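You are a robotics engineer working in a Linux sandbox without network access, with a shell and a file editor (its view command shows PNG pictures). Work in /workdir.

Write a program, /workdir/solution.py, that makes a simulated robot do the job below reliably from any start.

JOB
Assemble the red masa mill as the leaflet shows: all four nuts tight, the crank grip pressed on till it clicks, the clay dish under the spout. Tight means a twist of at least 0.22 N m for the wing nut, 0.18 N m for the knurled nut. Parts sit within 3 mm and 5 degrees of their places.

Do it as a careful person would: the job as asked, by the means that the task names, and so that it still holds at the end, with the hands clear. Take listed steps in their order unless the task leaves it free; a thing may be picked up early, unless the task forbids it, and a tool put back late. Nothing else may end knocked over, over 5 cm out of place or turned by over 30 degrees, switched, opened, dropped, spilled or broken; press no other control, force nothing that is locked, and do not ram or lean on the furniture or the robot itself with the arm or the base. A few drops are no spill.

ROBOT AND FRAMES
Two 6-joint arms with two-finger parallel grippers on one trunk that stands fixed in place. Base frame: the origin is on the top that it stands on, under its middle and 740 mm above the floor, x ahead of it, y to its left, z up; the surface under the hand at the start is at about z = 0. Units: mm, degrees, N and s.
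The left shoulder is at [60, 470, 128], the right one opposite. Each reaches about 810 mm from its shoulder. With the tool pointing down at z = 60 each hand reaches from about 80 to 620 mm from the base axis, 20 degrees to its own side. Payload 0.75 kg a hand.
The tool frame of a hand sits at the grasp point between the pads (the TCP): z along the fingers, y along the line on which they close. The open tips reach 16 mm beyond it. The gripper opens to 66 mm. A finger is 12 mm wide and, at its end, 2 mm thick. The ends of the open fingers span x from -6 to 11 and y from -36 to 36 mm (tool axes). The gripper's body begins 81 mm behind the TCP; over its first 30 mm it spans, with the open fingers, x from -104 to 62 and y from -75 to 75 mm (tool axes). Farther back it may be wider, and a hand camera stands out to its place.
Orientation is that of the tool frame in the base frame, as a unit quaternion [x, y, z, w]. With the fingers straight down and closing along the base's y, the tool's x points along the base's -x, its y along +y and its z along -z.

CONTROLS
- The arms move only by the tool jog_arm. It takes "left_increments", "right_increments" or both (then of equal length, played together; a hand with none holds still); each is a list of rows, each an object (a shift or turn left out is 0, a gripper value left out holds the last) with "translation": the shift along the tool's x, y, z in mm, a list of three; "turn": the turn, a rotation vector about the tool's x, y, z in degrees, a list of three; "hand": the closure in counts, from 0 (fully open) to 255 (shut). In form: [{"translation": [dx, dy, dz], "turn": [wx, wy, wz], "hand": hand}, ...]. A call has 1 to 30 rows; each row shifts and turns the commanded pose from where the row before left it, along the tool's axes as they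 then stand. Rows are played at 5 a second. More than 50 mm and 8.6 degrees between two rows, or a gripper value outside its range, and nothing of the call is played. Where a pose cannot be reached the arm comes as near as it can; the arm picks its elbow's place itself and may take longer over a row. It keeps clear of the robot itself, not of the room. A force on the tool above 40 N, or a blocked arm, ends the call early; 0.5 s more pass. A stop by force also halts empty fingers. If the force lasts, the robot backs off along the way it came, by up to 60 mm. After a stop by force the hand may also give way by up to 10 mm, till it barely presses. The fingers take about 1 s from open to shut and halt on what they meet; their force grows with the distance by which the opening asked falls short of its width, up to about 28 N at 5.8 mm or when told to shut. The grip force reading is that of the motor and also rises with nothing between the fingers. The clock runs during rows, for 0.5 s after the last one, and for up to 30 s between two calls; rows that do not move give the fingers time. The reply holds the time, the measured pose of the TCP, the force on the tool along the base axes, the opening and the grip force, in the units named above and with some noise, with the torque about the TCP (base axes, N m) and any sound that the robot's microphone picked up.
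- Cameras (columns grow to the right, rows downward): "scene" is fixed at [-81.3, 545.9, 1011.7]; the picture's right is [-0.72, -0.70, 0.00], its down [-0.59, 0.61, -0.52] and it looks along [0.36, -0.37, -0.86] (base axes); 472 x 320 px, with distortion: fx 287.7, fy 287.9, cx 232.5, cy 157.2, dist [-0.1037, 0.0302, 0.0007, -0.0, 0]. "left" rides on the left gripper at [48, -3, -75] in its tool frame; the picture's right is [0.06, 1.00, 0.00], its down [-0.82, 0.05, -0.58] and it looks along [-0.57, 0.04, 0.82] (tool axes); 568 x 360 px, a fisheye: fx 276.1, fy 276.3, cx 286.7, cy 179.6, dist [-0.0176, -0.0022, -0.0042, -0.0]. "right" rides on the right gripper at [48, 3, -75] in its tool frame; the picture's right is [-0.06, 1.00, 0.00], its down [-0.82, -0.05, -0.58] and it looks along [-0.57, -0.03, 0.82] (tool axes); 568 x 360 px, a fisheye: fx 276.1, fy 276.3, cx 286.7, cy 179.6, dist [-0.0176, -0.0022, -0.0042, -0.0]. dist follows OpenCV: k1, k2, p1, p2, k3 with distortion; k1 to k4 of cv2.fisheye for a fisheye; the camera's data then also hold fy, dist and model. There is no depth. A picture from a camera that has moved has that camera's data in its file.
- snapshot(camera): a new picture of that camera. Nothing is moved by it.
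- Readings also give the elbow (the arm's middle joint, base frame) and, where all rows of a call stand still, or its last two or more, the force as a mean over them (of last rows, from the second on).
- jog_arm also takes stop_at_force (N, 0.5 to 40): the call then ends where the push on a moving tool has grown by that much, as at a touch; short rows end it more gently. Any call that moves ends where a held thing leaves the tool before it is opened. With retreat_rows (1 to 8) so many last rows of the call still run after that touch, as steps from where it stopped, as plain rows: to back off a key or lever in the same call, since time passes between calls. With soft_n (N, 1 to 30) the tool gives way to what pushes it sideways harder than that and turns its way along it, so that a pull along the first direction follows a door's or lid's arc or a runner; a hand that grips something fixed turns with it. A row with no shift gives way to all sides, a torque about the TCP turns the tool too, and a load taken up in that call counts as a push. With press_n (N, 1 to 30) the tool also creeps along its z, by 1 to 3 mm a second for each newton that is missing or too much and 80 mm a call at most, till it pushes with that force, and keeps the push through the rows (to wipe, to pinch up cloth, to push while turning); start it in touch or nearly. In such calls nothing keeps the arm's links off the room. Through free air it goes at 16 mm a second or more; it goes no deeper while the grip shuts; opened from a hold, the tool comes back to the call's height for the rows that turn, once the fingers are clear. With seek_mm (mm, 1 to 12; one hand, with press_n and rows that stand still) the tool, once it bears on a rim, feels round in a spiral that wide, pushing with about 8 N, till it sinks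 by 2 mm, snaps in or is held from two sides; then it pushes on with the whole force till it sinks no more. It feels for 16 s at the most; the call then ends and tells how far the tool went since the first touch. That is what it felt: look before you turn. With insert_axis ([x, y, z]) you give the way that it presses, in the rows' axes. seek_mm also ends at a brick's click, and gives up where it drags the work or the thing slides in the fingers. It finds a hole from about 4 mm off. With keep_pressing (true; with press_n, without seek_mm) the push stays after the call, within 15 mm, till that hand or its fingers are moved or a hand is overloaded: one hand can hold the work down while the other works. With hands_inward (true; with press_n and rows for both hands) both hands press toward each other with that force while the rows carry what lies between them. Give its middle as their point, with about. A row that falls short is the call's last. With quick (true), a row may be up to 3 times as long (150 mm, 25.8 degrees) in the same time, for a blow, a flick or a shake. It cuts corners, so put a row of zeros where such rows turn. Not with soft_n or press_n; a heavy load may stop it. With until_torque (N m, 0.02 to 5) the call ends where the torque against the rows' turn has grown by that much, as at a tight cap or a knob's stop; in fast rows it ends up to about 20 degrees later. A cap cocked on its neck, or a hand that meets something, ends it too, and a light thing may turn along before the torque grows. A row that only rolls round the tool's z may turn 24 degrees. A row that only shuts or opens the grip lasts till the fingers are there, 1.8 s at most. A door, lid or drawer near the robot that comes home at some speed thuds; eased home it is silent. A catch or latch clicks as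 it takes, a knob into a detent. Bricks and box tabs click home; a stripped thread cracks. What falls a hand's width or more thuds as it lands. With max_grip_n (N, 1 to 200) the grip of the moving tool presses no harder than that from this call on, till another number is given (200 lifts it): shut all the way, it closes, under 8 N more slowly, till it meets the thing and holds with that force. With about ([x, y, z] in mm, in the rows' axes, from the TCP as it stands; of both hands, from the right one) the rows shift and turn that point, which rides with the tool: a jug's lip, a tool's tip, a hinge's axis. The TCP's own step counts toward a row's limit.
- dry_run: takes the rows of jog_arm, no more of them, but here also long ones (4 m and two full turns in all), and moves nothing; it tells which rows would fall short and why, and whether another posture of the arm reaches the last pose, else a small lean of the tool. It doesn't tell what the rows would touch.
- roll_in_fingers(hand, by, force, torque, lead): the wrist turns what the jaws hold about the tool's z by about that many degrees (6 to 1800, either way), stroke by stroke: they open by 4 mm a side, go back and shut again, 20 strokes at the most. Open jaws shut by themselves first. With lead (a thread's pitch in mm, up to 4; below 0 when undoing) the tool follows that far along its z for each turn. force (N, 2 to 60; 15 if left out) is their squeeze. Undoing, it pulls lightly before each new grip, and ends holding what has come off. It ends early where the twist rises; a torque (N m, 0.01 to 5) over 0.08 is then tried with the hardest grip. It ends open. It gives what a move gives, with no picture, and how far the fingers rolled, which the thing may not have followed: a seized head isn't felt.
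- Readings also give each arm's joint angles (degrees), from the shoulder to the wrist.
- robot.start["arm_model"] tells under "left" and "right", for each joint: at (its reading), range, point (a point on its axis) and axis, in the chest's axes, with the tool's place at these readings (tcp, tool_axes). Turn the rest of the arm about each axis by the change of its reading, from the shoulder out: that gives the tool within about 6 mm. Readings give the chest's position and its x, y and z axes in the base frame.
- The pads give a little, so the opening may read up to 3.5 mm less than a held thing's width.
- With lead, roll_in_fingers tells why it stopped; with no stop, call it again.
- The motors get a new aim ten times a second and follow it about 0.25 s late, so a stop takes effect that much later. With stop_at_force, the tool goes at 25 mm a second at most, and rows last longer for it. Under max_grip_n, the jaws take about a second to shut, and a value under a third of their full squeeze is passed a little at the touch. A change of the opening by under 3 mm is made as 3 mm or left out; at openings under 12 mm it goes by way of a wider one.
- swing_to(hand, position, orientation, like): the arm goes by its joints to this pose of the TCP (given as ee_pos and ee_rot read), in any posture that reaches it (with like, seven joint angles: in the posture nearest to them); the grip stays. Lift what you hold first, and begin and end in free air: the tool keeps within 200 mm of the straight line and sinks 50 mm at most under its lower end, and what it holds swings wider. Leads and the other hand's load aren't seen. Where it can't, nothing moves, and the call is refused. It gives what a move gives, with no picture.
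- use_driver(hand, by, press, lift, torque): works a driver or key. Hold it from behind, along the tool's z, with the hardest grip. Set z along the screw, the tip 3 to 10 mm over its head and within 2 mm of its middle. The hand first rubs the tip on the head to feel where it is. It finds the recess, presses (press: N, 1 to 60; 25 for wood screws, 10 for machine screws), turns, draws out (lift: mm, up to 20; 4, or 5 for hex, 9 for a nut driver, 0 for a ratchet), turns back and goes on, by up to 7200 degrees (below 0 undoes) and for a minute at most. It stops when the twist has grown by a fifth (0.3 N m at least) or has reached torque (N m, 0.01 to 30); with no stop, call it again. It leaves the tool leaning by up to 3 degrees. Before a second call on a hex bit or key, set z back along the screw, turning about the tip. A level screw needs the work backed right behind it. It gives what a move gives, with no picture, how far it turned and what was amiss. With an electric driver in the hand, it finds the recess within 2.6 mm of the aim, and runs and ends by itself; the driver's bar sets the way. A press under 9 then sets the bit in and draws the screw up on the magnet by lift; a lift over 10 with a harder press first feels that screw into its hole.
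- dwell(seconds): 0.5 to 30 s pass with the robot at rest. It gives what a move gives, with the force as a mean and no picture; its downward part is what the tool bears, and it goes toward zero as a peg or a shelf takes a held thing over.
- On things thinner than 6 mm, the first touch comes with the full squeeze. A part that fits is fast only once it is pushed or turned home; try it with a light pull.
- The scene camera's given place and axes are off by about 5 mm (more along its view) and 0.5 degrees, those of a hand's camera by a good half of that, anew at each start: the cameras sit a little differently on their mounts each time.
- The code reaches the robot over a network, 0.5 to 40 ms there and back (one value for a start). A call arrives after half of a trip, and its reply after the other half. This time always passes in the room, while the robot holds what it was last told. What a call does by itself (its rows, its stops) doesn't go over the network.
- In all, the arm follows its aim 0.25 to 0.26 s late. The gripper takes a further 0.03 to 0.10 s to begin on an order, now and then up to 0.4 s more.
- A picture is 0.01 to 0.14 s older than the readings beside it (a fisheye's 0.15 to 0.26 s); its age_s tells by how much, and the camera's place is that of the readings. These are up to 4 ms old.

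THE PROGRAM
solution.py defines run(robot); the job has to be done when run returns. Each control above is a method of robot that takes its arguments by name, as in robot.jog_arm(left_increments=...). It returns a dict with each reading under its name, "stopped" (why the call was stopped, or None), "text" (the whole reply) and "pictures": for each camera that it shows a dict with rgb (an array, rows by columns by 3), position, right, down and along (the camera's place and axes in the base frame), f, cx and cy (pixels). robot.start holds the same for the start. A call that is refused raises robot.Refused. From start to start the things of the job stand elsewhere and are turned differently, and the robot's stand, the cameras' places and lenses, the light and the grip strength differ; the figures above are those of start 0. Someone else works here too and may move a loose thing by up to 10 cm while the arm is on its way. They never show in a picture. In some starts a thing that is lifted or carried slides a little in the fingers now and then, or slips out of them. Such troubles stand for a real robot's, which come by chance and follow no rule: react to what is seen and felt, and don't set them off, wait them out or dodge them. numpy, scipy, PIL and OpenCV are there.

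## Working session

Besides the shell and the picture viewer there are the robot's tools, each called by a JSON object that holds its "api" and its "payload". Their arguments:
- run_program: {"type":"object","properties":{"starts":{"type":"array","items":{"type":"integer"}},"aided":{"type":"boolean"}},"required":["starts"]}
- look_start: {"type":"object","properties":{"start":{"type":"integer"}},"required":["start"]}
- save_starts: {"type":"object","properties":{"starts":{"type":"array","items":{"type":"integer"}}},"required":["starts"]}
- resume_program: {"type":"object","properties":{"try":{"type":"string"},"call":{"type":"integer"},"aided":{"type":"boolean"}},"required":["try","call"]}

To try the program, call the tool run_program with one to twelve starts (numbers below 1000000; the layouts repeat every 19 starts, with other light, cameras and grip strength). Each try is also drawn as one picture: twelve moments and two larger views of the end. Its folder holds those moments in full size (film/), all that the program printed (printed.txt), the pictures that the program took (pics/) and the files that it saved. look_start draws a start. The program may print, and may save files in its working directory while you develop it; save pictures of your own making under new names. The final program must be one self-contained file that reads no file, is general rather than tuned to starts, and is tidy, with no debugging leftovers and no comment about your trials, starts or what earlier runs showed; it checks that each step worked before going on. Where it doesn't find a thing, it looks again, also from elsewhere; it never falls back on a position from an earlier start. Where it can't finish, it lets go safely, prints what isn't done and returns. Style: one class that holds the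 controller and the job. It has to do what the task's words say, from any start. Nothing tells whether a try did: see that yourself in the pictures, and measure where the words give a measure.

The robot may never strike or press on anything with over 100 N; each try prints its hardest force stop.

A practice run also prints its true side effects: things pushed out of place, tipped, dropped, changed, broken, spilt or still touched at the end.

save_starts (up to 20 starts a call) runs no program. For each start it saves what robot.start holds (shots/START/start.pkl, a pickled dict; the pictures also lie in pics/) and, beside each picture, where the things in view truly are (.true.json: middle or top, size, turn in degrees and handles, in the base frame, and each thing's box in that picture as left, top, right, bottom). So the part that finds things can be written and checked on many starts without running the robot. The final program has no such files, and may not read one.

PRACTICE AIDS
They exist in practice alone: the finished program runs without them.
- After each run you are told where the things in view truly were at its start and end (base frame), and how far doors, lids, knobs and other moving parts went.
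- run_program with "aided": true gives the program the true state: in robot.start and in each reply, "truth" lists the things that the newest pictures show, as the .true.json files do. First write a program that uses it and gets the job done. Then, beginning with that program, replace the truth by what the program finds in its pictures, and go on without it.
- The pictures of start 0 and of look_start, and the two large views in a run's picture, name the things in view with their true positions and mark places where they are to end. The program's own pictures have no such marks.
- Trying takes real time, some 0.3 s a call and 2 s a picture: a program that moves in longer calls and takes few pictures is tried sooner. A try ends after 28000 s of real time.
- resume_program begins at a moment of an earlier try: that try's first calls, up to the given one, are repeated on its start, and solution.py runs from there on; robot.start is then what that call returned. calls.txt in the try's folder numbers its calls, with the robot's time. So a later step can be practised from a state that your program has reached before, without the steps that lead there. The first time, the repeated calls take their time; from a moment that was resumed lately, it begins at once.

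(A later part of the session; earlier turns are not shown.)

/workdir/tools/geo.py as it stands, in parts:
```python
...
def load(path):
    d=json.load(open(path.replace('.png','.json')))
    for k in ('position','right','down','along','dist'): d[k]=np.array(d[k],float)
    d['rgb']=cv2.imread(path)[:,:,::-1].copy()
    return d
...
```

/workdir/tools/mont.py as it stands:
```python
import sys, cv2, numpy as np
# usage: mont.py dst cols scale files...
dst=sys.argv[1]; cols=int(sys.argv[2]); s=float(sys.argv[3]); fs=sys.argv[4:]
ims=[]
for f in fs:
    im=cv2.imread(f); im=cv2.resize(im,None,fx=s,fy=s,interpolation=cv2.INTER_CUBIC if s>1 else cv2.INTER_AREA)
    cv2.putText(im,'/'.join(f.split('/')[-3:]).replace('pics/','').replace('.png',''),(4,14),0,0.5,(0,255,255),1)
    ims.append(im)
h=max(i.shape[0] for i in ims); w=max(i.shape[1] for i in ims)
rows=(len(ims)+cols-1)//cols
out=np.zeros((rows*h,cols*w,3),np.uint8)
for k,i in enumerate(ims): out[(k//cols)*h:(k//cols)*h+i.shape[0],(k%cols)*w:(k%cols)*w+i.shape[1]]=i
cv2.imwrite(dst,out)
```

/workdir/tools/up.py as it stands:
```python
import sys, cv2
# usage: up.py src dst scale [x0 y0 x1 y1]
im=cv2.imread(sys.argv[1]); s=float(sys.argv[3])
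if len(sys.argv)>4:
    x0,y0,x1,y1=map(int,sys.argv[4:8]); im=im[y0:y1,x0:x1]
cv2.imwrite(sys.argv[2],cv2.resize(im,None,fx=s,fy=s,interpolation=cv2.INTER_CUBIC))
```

View /workdir/v/a.png

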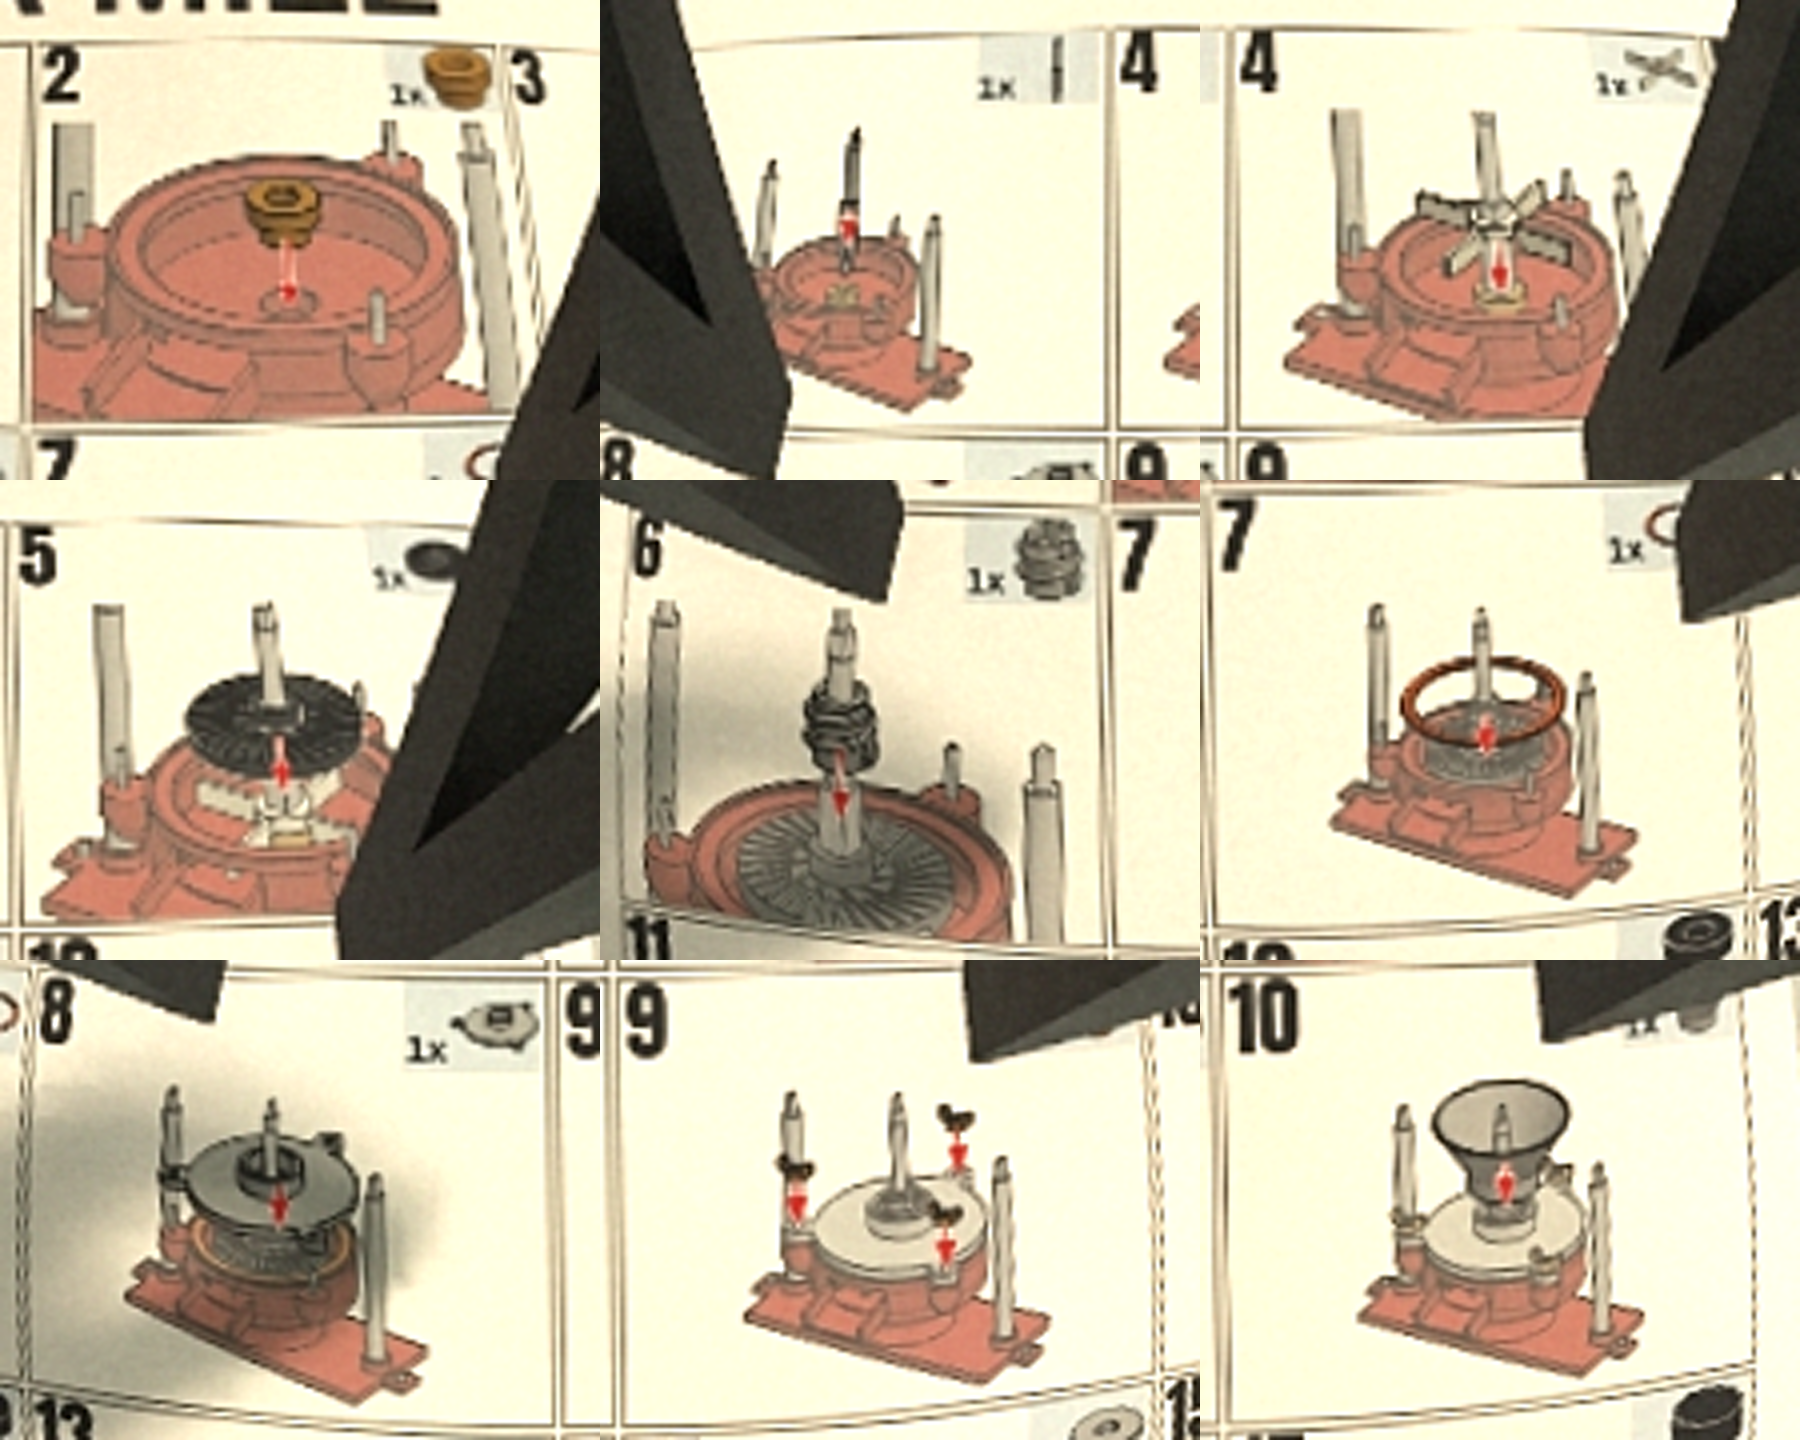

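View /workdir/v/b.png

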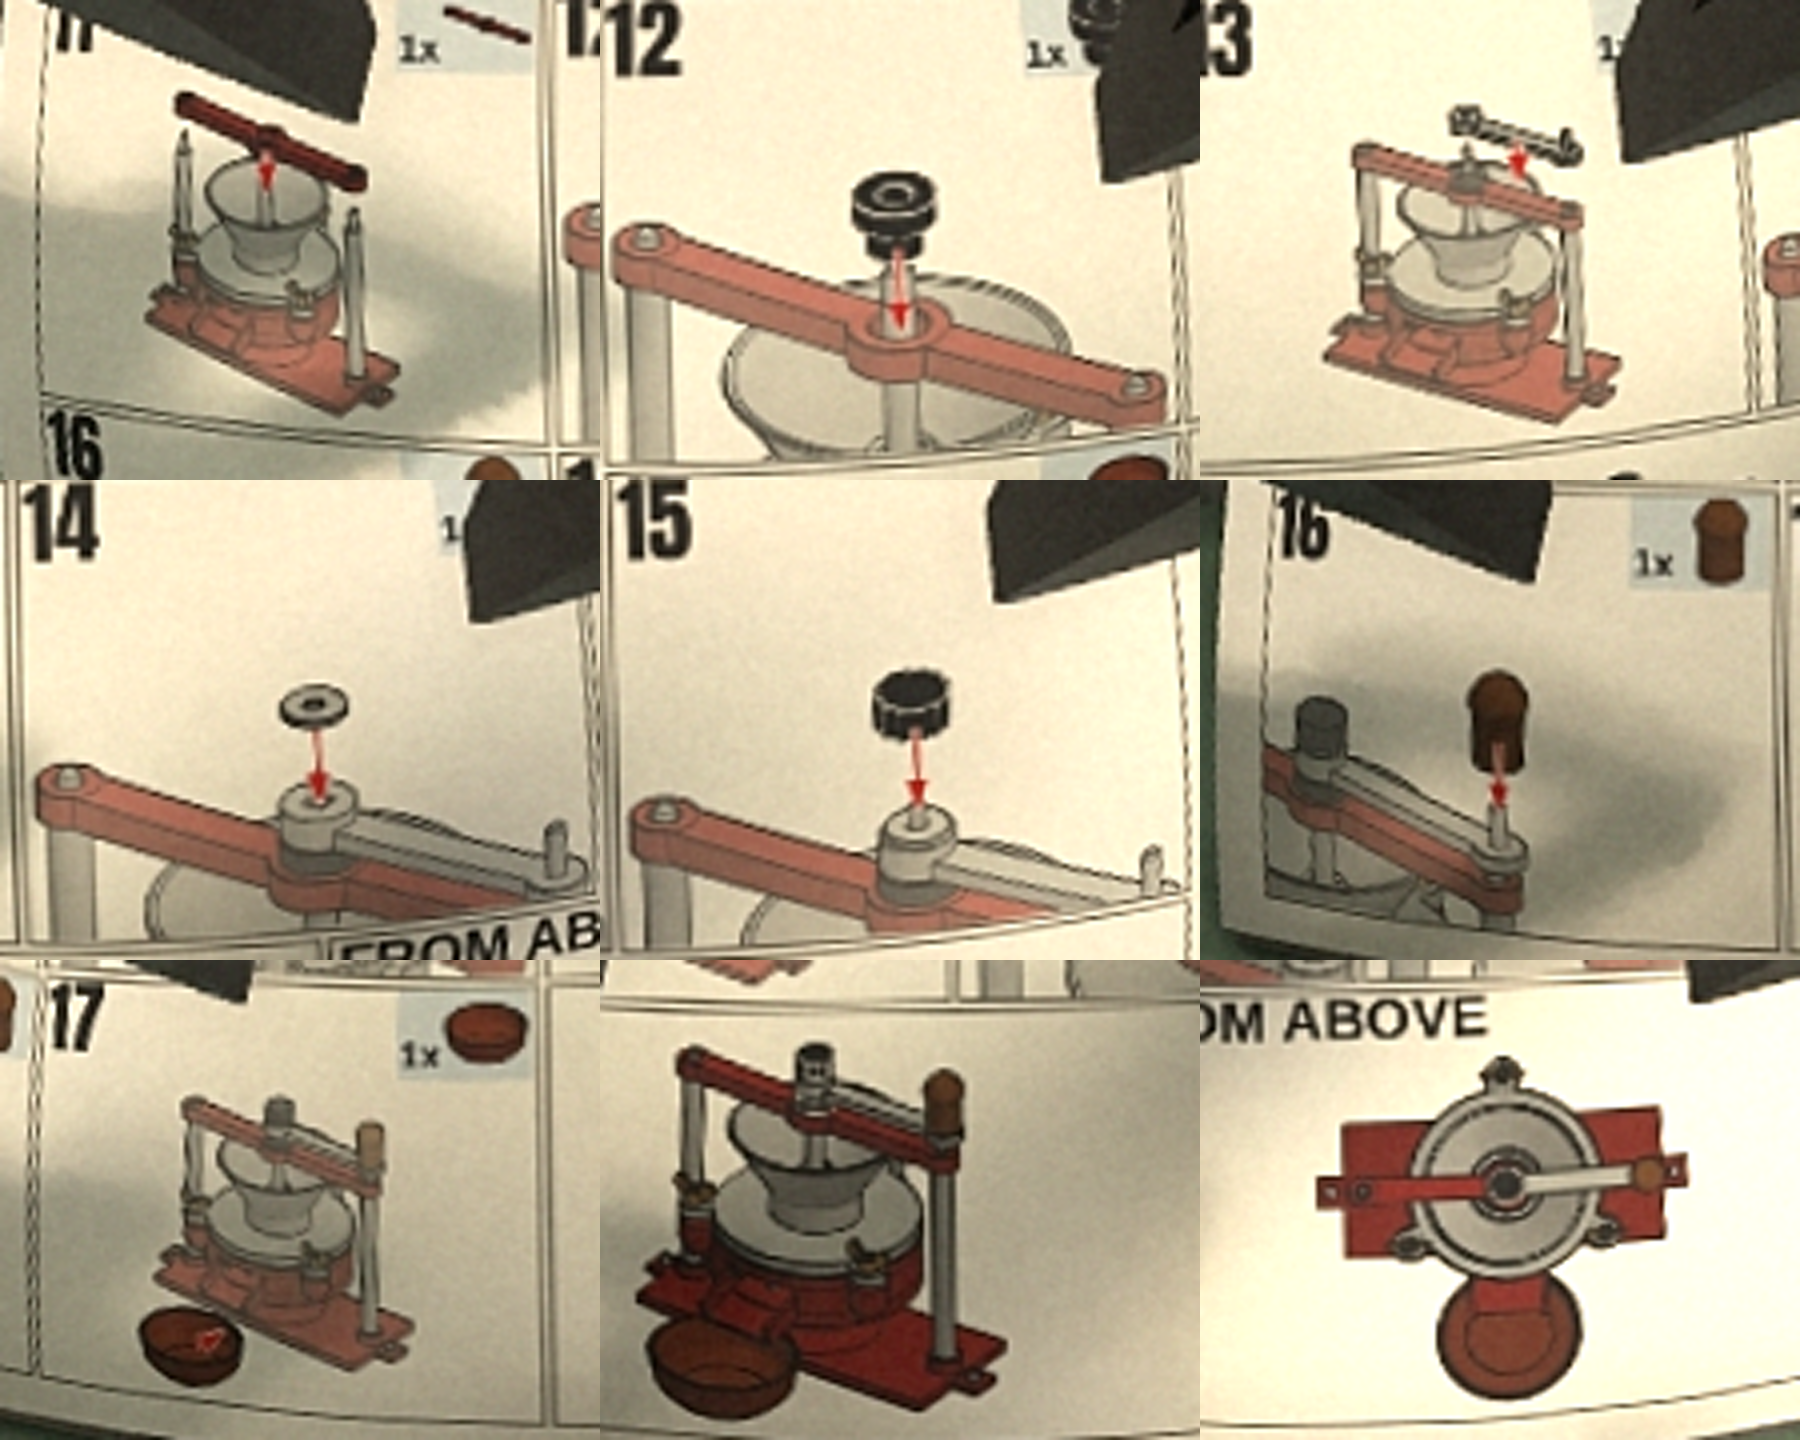

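```bash
cd /workdir
python3 tools/mont.py v/b.png 4 0.8 $(for i in $(seq 1 18); do echo shots/$i/pics/000_right.png; done)
cat > tools/base.py <<'E'
import numpy as np, time, pickle
from scipy.spatial.transform import Rotation as Rot
DOWN=np.diag([-1.,1,-1])
def rot(axis,deg): return Rot.from_euler(axis,deg,degrees=True).as_matrix()
def rv(v): return Rot.from_rotvec(v,degrees=True).as_matrix()
def logR(R): return Rot.from_matrix(R).as_rotvec(degrees=True)
class Logged:
    def __init__(s,robot):
        s._r=robot; s.start=robot.start; s.Refused=robot.Refused; s._f=open('log.pkl','wb'); s._t=time.time(); s.n=0
        s._dump('start',{},robot.start,0)
    def _dump(s,name,kw,r,dt):
        r=dict(r); r['pictures']={k:dict(v) for k,v in r.get('pictures',{}).items()}
        pickle.dump((name,kw,r,dt),s._f); s._f.flush()
    def __getattr__(s,name):
        def f(**kw):
            t=time.time(); r=getattr(s._r,name)(**kw); s.n+=1; s._dump(name,kw,r,time.time()-t); return r
        return f
def readlog(path):
    out=[]
    with open(path,'rb') as f:
        while True:
            try: out.append(pickle.load(f))
            except EOFError: break
    return out
J=[0,1,3,4,5,6]
class Kin:
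    def __init__(s,start,h):
        m=start['arm_model'][h]; c=np.array([0,0,128.])
        s.q0=np.array(m['at'])[J]; s.pt=np.array(m['point'])[J]+c; s.ax=np.array(m['axis'])[J]; s.ax/=np.linalg.norm(s.ax,axis=1)[:,None]
        s.p0=np.array(m['tcp'])+c; s.R0=Rot.from_matrix(np.array(m['tool_axes']).T).as_matrix(); s.lim=np.array(m['range'])[J]
    def fk(s,q,full=False):
        R=np.eye(3); t=np.zeros(3); P=[];A=[]
        for i in range(6):
            P.append(R@s.pt[i]+t); A.append(R@s.ax[i]); Ri=rv(s.ax[i]*(q[i]-s.q0[i]))
            t=t+R@(s.pt[i]-Ri@s.pt[i]); R=R@Ri
        p=R@s.p0+t; R=R@s.R0
        if full: return p,R,np.array(P),np.array(A)
        return p,R
    def ik(s,p,R,q):
        q=np.array(q,float)
        for _ in range(50):
            pc,Rc,P,A=s.fk(q,True); Jm=np.vstack([np.cross(A,pc-P).T*np.pi/180,A.T])
            e=np.r_[p-pc,logR(R@Rc.T)]
            if np.abs(e).max()<1e-4: break
            d=np.linalg.solve(Jm.T@Jm+1e-6*np.eye(6),Jm.T@e); q+=d*min(1,20/np.abs(d).max())
        return q
class Simple:
    def __init__(s,robot):
        s.robot=Logged(robot); s.r=robot.start; s.cmd={h:s.pose(h) for h in ('left','right')}
        s.kin={h:Kin(robot.start,h) for h in s.cmd}; s.rec=[]
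    def pose(s,h): return np.array(s.r[h+'_ee_pos']), Rot.from_quat(s.r[h+'_ee_rot']).as_matrix()
    def q(s,h): return np.array(s.r[h+'_joint angles'])[J]
    def go(s,h,p,R,hand=None,step=30,still=0,**kw):
        p0,R0=s.cmd[h]; p=np.array(p,float); w=logR(R0.T@R)
        n=int(max(1,np.ceil(np.linalg.norm(p-p0)/step),np.ceil(np.linalg.norm(w)/8)))
        rows=[]; Rc=R0
        for i in range(n):
            rows.append({'translation':list(Rc.T@(p-p0)/n),'turn':list(w/n)}); Rc=Rc@rv(w/n)
            if hand is not None: rows[-1]['hand']=hand
        rows+=[{'translation':[0,0,0]}]*still
        for i in range(0,len(rows),30):
            s.r=r=s.robot.jog_arm(**{h+'_increments':rows[i:i+30]},**kw)
            if r['stopped']: break
        s.cmd[h]=(p,R)
        if r['stopped']: print('STOP',h,p,r['stopped']); s.cmd[h]=s.pose(h)
        s.rec.append((h,p,R,s.pose(h),s.q(h),r[h+'_force'],r[h+'_wrist_torque'],r['stopped']))
        return r
    def snap(s,h): return s.robot.snapshot(camera=h)
    def save(s): pickle.dump(s.rec,open('rec.pkl','wb'))
E
```

```text
(no output)
```

View /workdir/v/b.png

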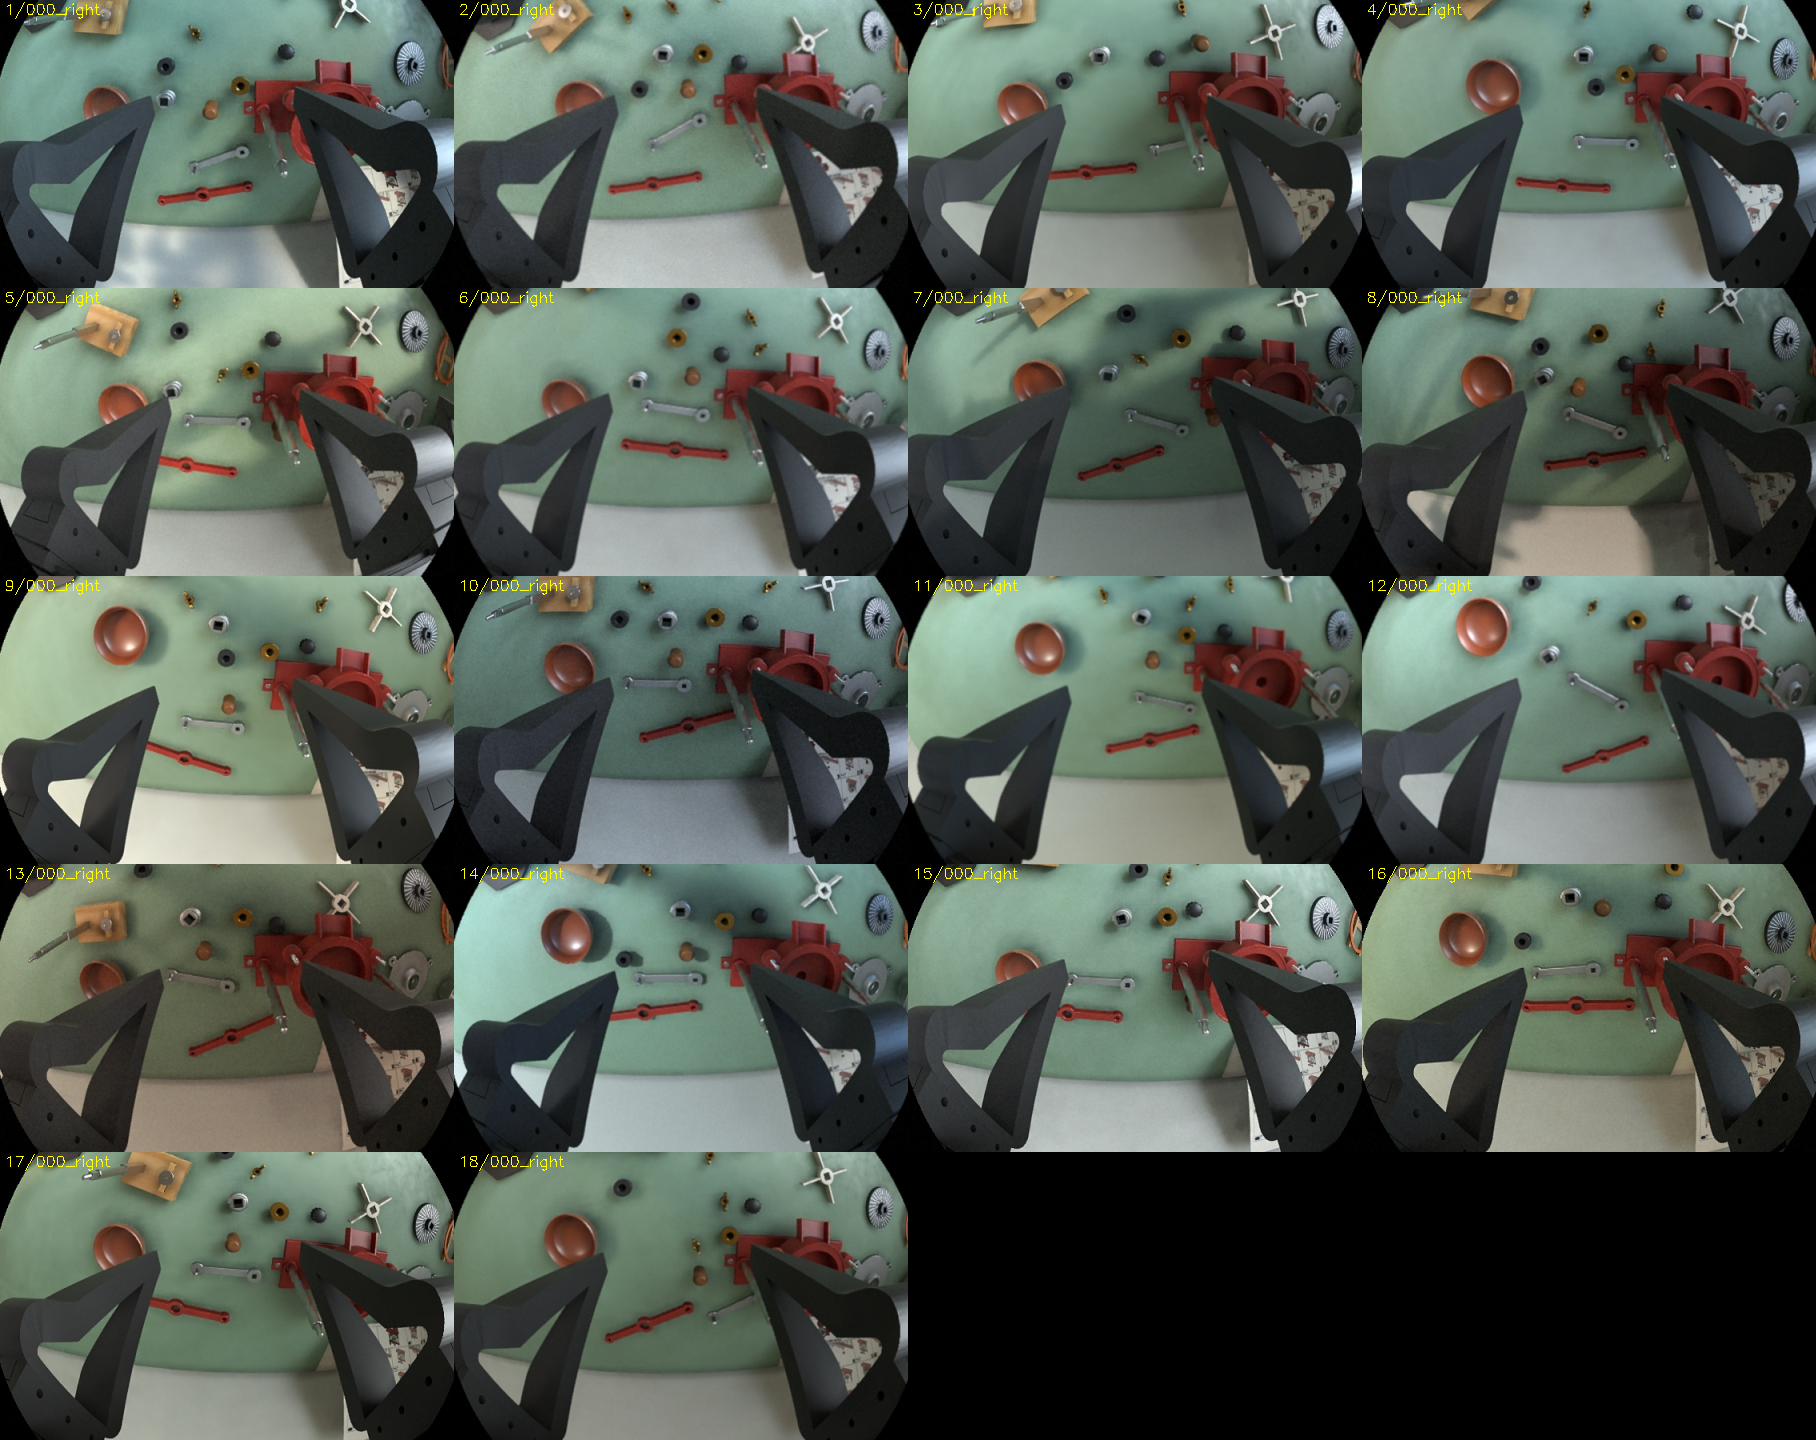

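```bash
cd /workdir; python3 - <<'E'
import pickle,json,numpy as np
from scipy.spatial.transform import Rotation as Rot
for s in range(19):
    d=pickle.load(open(f'shots/{s}/start.pkl','rb'))
    for h in ('left','right'):
        c=d['pictures'][h]; R=Rot.from_quat(d[h+'_ee_rot']).as_matrix(); p=np.array(d[h+'_ee_pos'])
        if h=='right': print(s,h,p,(R.T@(c['position']-p)).round(1),(R.T@c['along']).round(2),(R.T@c['right']).round(2),c['f'],c['cx'],c['cy'],c['dist'],c['rgb'].shape,d['chest position'],d['arm_model'][h]['point'][1], d['pictures']['scene']['position'])
for t in json.load(open('shots/4/pics/000_scene.true.json'))['things']: print(t['name'],t['centre'],t['yaw'])
E
cat > solution.py <<'E'
import sys; sys.path.insert(0,'/workdir/tools')
from base import *
def run(robot):
    s=Simple(robot)
    def look(h,target,dist,az,tilt):
        # tool yawed by az, leaning forward by tilt; target seen 22 deg above the picture's middle
        R=rot('z',az)@rot('y',-tilt)@DOWN
        cam=np.array([48,0,-75.]); d=np.array([-0.25,0,0.968])
        p=np.array(target)-R@(cam+d*dist)
        return p,R
    def view(h,*a):
        p,R=look(h,*a); s.go(h,p,R,still=2); s.snap(h)
    # the grippers see each other
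    s.go('left',[300,250,330],DOWN)
    s.go('right',[330,-120,300],DOWN)
    Rl=rot('z',-70)@rot('y',-60)@DOWN
    s.go('left',[300,130,400],Rl); s.snap('left')
    s.go('right',[330,-120,300],rot('z',90)@DOWN); s.snap('left')
    s.go('right',[330,-120,300],rot('z',90)@DOWN,hand=255,still=5); s.snap('left'); s.snap('right')
    s.go('right',[330,-120,300],rot('z',0)@DOWN); s.snap('left')
    s.go('right',[330,-120,300],rot('z',0)@DOWN,hand=0,still=5)
    s.go('left',[300,250,330],DOWN)
    s.go('right',[280,-300,300],DOWN)
    M=[385,45,70]
    for a in ((300,0,0),(260,-30,0),(240,-60,0),(240,-90,0),(240,-120,0),(260,-60,25),(260,-30,35),(260,-90,30),(260,20,10)):
        view('left',M,*a)
    s.go('left',[250,350,330],DOWN)
    for a in ((300,0,0),(260,30,0),(240,60,0),(240,90,0),(240,120,0),(260,60,25),(260,30,35),(260,90,30),(260,-20,10)):
        view('right',M,*a)
    s.go('right',[280,-300,300],DOWN)
    s.snap('scene')
    s.save()
E
```

```text
0 right [ 271.9 -101.5  305.3] [ 47.5   1.8 -74.6] [-0.58 -0.03  0.82] [-0.06  1.   -0.  ] 276.1 286.7 179.6 [-0.0176 -0.0022 -0.0042 -0.    ] (360, 568, 3) [0.0, -0.2, 128.0] [60.0, -470.0, 0.0] [ -81.3  545.9 1011.7]
1 right [281.6 -71.2 303.6] [ 49.2   3.4 -74.3] [-0.57 -0.04  0.82] [-0.06  1.    0.  ] 276.1 286.7 179.6 [-0.0176 -0.0022 -0.0042 -0.    ] (360, 568, 3) [-0.1, 0.1, 127.9] [60.0, -470.0, 0.0] [  46.3  246.3 1166. ]
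2 right [ 269.8 -106.6  304.7] [ 47.3   2.1 -74.8] [-0.57 -0.03  0.82] [-0.06  1.   -0.  ] 276.1 286.7 179.6 [-0.0176 -0.0022 -0.0042 -0.    ] (360, 568, 3) [-0.0, -0.2, 128.0] [60.0, -470.0, 0.0] [  41.6  110.  1217.1]
3 right [275.7 -91.  304.1] [ 47.2   1.8 -74.6] [-0.57 -0.03  0.82] [-0.06  1.   -0.  ] 276.1 286.7 179.6 [-0.0176 -0.0022 -0.0042 -0.    ] (360, 568, 3) [0.1, 0.1, 128.1] [60.0, -470.0, 0.0] [-144.1  165.9 1586.7]
4 right [ 270.3 -105.7  305.2] [ 47.3   4.1 -74.6] [-0.58 -0.03  0.82] [-0.06  1.   -0.  ] 276.1 286.7 179.6 [-0.0176 -0.0022 -0.0042 -0.    ] (360, 568, 3) [-0.0, -0.2, 127.9] [60.0, -470.0, 0.0] [-89.5  10.8 651.5]
5 right [275.8 -90.1 304.2] [ 45.7   1.9 -71.5] [-0.57 -0.03  0.82] [-0.06  1.   -0.  ] 276.1 286.7 179.6 [-0.0176 -0.0022 -0.0042 -0.    ] (360, 568, 3) [-0.0, -0.0, 127.9] [60.0, -470.0, 0.0] [-89.1   9.8 651.8]
6 right [ 269.8 -106.8  304.4] [ 48.2   3.4 -74.9] [-0.57 -0.03  0.82] [-0.06  1.   -0.  ] 276.1 286.7 179.6 [-0.0176 -0.0022 -0.0042 -0.    ] (360, 568, 3) [-0.1, -0.0, 127.9] [60.0, -470.0, 0.0] [-294.6  648.4  810. ]
7 right [ 262.7 -123.8  304.5] [ 48.6   3.6 -74.8] [-0.57 -0.03  0.82] [-0.06  1.   -0.  ] 276.1 286.7 179.6 [-0.0176 -0.0022 -0.0042 -0.    ] (360, 568, 3) [0.0, -0.1, 127.9] [60.0, -470.0, 0.0] [-139.3  358.1 1490.2]
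8 right [276.8 -87.1 303.9] [ 47.    2.6 -74.9] [-0.57 -0.04  0.82] [-0.06  1.    0.  ] 276.1 286.7 179.6 [-0.0176 -0.0022 -0.0042 -0.    ] (360, 568, 3) [0.1, -0.0, 128.0] [60.0, -470.0, 0.0] [  34.1   53.4 1156.5]
9 right [ 267.8 -111.7  305.3] [ 47.2   2.6 -74.6] [-0.57 -0.04  0.82] [-0.06  1.    0.  ] 276.1 286.7 179.6 [-0.0176 -0.0022 -0.0042 -0.    ] (360, 568, 3) [0.1, 0.0, 127.8] [60.0, -470.0, 0.0] [-129.4  381.7 1532.4]
10 right [ 268.8 -109.1  304.8] [ 48.1   2.5 -74.6] [-0.58 -0.03  0.82] [-0.06  1.    0.  ] 276.1 286.7 179.6 [-0.0176 -0.0022 -0.0042 -0.    ] (360, 568, 3) [0.1, -0.1, 128.1] [60.0, -470.0, 0.0] [-302.5 -633.4  431. ]
11 right [ 269.5 -107.5  326.1] [ 48.4   3.6 -74.6] [-0.57 -0.04  0.82] [-0.06  1.    0.  ] 276.1 286.7 179.6 [-0.0176 -0.0022 -0.0042 -0.    ] (360, 568, 3) [0.2, 0.1, 128.3] [60.0, -470.0, 0.0] [  73.1  159.5 1169.8]
12 right [ 271.2 -101.   304.5] [ 47.5   2.1 -74.8] [-0.57 -0.03  0.82] [-0.06  1.   -0.  ] 276.1 286.7 179.6 [-0.0176 -0.0022 -0.0042 -0.    ] (360, 568, 3) [-0.1, 0.0, 128.1] [60.0, -470.0, 0.0] [ -97.3  328.7 1481.6]
13 right [281.8 -71.4 303.6] [ 47.1   2.6 -75. ] [-0.57 -0.03  0.82] [-0.06  1.    0.  ] 276.1 286.7 179.6 [-0.0176 -0.0022 -0.0042 -0.    ] (360, 568, 3) [0.0, -0.0, 127.9] [60.0, -470.0, 0.0] [  38.9   76.4 1186.2]
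14 right [ 267.6 -113.1  304.6] [ 47.7   2.5 -75.3] [-0.57 -0.04  0.82] [-0.06  1.    0.  ] 276.1 286.7 179.6 [-0.0176 -0.0022 -0.0042 -0.    ] (360, 568, 3) [0.1, 0.1, 128.0] [60.0, -470.0, 0.0] [-102.7  417.3 1474. ]
15 right [276.8 -87.6 303.7] [ 48.4   3.5 -74.9] [-0.57 -0.03  0.82] [-0.06  1.   -0.  ] 276.1 286.7 179.6 [-0.0176 -0.0022 -0.0042 -0.    ] (360, 568, 3) [-0.3, -0.0, 128.2] [60.0, -470.0, 0.0] [-310.4 -678.7  465.2]
16 right [278.5 -81.3 304. ] [ 47.6   3.8 -75.2] [-0.58 -0.04  0.82] [-0.06  1.    0.  ] 276.1 286.7 179.6 [-0.0176 -0.0022 -0.0042 -0.    ] (360, 568, 3) [0.1, 0.0, 128.0] [60.0, -470.0, 0.0] [  45.3   -3.  1214. ]
17 right [ 258.5 -132.4  304.9] [ 46.6   2.2 -75. ] [-0.58 -0.03  0.82] [-0.06  1.   -0.  ] 276.1 286.7 179.6 [-0.0176 -0.0022 -0.0042 -0.    ] (360, 568, 3) [-0.1, -0.0, 127.9] [60.0, -470.0, 0.0] [  45.6  123.6 1228.6]
18 right [ 261.4 -126.   304.8] [ 47.    2.  -74.9] [-0.57 -0.03  0.82] [-0.06  1.    0.  ] 276.1 286.7 179.6 [-0.0176 -0.0022 -0.0042 -0.    ] (360, 568, 3) [-0.0, 0.1, 127.9] [60.0, -470.0, 0.0] [-229.2 -441.9 1341.6]
bronze bush [342.0, -54.0, 11.0] -79.0
mill spindle [166.0, -300.0, 98.0] -64.0
masa wiper [247.0, 170.0, 9.0] -13.0
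grinding plate [284.0, 328.0, 12.0] -93.0
corn hopper [456.0, 579.0, 35.0] -81.0
feed worm [304.0, -121.0, 17.0] -96.0
ring gasket [243.0, 505.0, 16.0] -89.0
upper plate [452.0, 352.0, 15.0] -90.0
bearing bridge [616.0, -201.0, 7.0] -98.0
nylon bush [363.0, -104.0, 12.0] -92.0
mill crank [490.0, -90.0, 15.0] -96.0
crank washer [144.0, -256.0, 39.0] -64.0
clay dish [340.0, -288.0, 19.0] -94.0
wing nut [187.0, -24.0, 10.0] -51.0
wing nut [130.0, -29.0, 10.0] -34.0
wing nut [226.0, -111.0, 10.0] -18.0
```

{"api": "run_program", "payload": {"starts": [4], "aided": true}}

```text
start 4: the program ran to its end; ended at 69 s after 53 calls; force stops 0; side effects: none; picture: runs/004_start4/film.png
truly, at the start (base frame, mm): bronze bush middle [342.0, -54.0, 11.0], turned -79.0 degrees; mill spindle middle [166.0, -300.0, 98.0], turned -64.0 degrees; masa wiper middle [247.0, 170.0, 9.0], turned -13.0 degrees; grinding plate middle [284.0, 328.0, 12.0], turned -93.0 degrees; corn hopper middle [456.0, 579.0, 35.0], turned -81.0 degrees; feed worm middle [304.0, -121.0, 17.0], turned -96.0 degrees; ring gasket middle [243.0, 505.0, 16.0], turned -89.0 degrees; upper plate middle [452.0, 352.0, 15.0], turned -90.0 degrees; bearing bridge middle [616.0, -201.0, 7.0], turned -98.0 degrees; nylon bush middle [363.0, -104.0, 12.0], turned -92.0 degrees; mill crank middle [490.0, -90.0, 15.0], turned -96.0 degrees; crank washer middle [144.0, -256.0, 39.0], turned -64.0 degrees; clay dish middle [340.0, -288.0, 19.0], turned -94.0 degrees; wing nut middle [187.0, -24.0, 10.0], turned -51.0 degrees; wing nut middle [130.0, -29.0, 10.0], turned -34.0 degrees; wing nut middle [226.0, -111.0, 10.0], turned -18.0 degrees
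truly, at the end (base frame, mm): bronze bush middle [342.0, -54.0, 11.0], turned -79.0 degrees; mill spindle middle [166.0, -300.0, 98.0], turned -64.0 degrees; masa wiper middle [247.0, 170.0, 9.0], turned -13.0 degrees; grinding plate middle [284.0, 328.0, 12.0], turned -93.0 degrees; corn hopper middle [456.0, 579.0, 35.0], turned -81.0 degrees; feed worm middle [304.0, -121.0, 17.0], turned -96.0 degrees; ring gasket middle [243.0, 505.0, 16.0], turned -89.0 degrees; upper plate middle [452.0, 352.0, 15.0], turned -90.0 degrees; bearing bridge middle [616.0, -201.0, 7.0], turned -98.0 degrees; nylon bush middle [363.0, -104.0, 12.0], turned -92.0 degrees; mill crank middle [490.0, -90.0, 15.0], turned -96.0 degrees; crank washer middle [144.0, -256.0, 39.0], turned -64.0 degrees; clay dish middle [340.0, -288.0, 19.0], turned -94.0 degrees; wing nut middle [187.0, -24.0, 10.0], turned -51.0 degrees; wing nut middle [130.0, -29.0, 10.0], turned -34.0 degrees; wing nut middle [226.0, -111.0, 10.0], turned -18.0 degrees
```

```bash
cd /workdir; cat runs/004_start4/printed.txt; ls runs/004_start4/pics/*.png | wc -l; python3 - <<'E'
import sys; sys.path.insert(0,'tools')
from base import *
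L=readlog('runs/004_start4/log.pkl')
for n in ('jog_arm','snapshot'): print(n,np.mean([l[3] for l in L if l[0]==n]),sum(l[3] for l in L if l[0]==n))
print([l[2]['truth'][0] for l in L if l[0]=='snapshot'][5])
E
F=($(ls runs/004_start4/pics/*.png | grep -v 000_)); python3 tools/mont.py v/a.png 2 1.6 ${F[@]:0:5}; python3 tools/mont.py v/b.png 3 1 ${F[@]:5:18}
```

```text
27
jog_arm 1.2406449482358735 35.97870349884033
snapshot 0.8797582487265269 21.114197969436646
{'name': 'bronze bush', 'centre': [342.0, -54.0, 11.0], 'size': [32.0, 30.0, 22.0], 'yaw': -79.0, 'tilt': 0, 'foot_top_z': [0.0, 22.0]}
```

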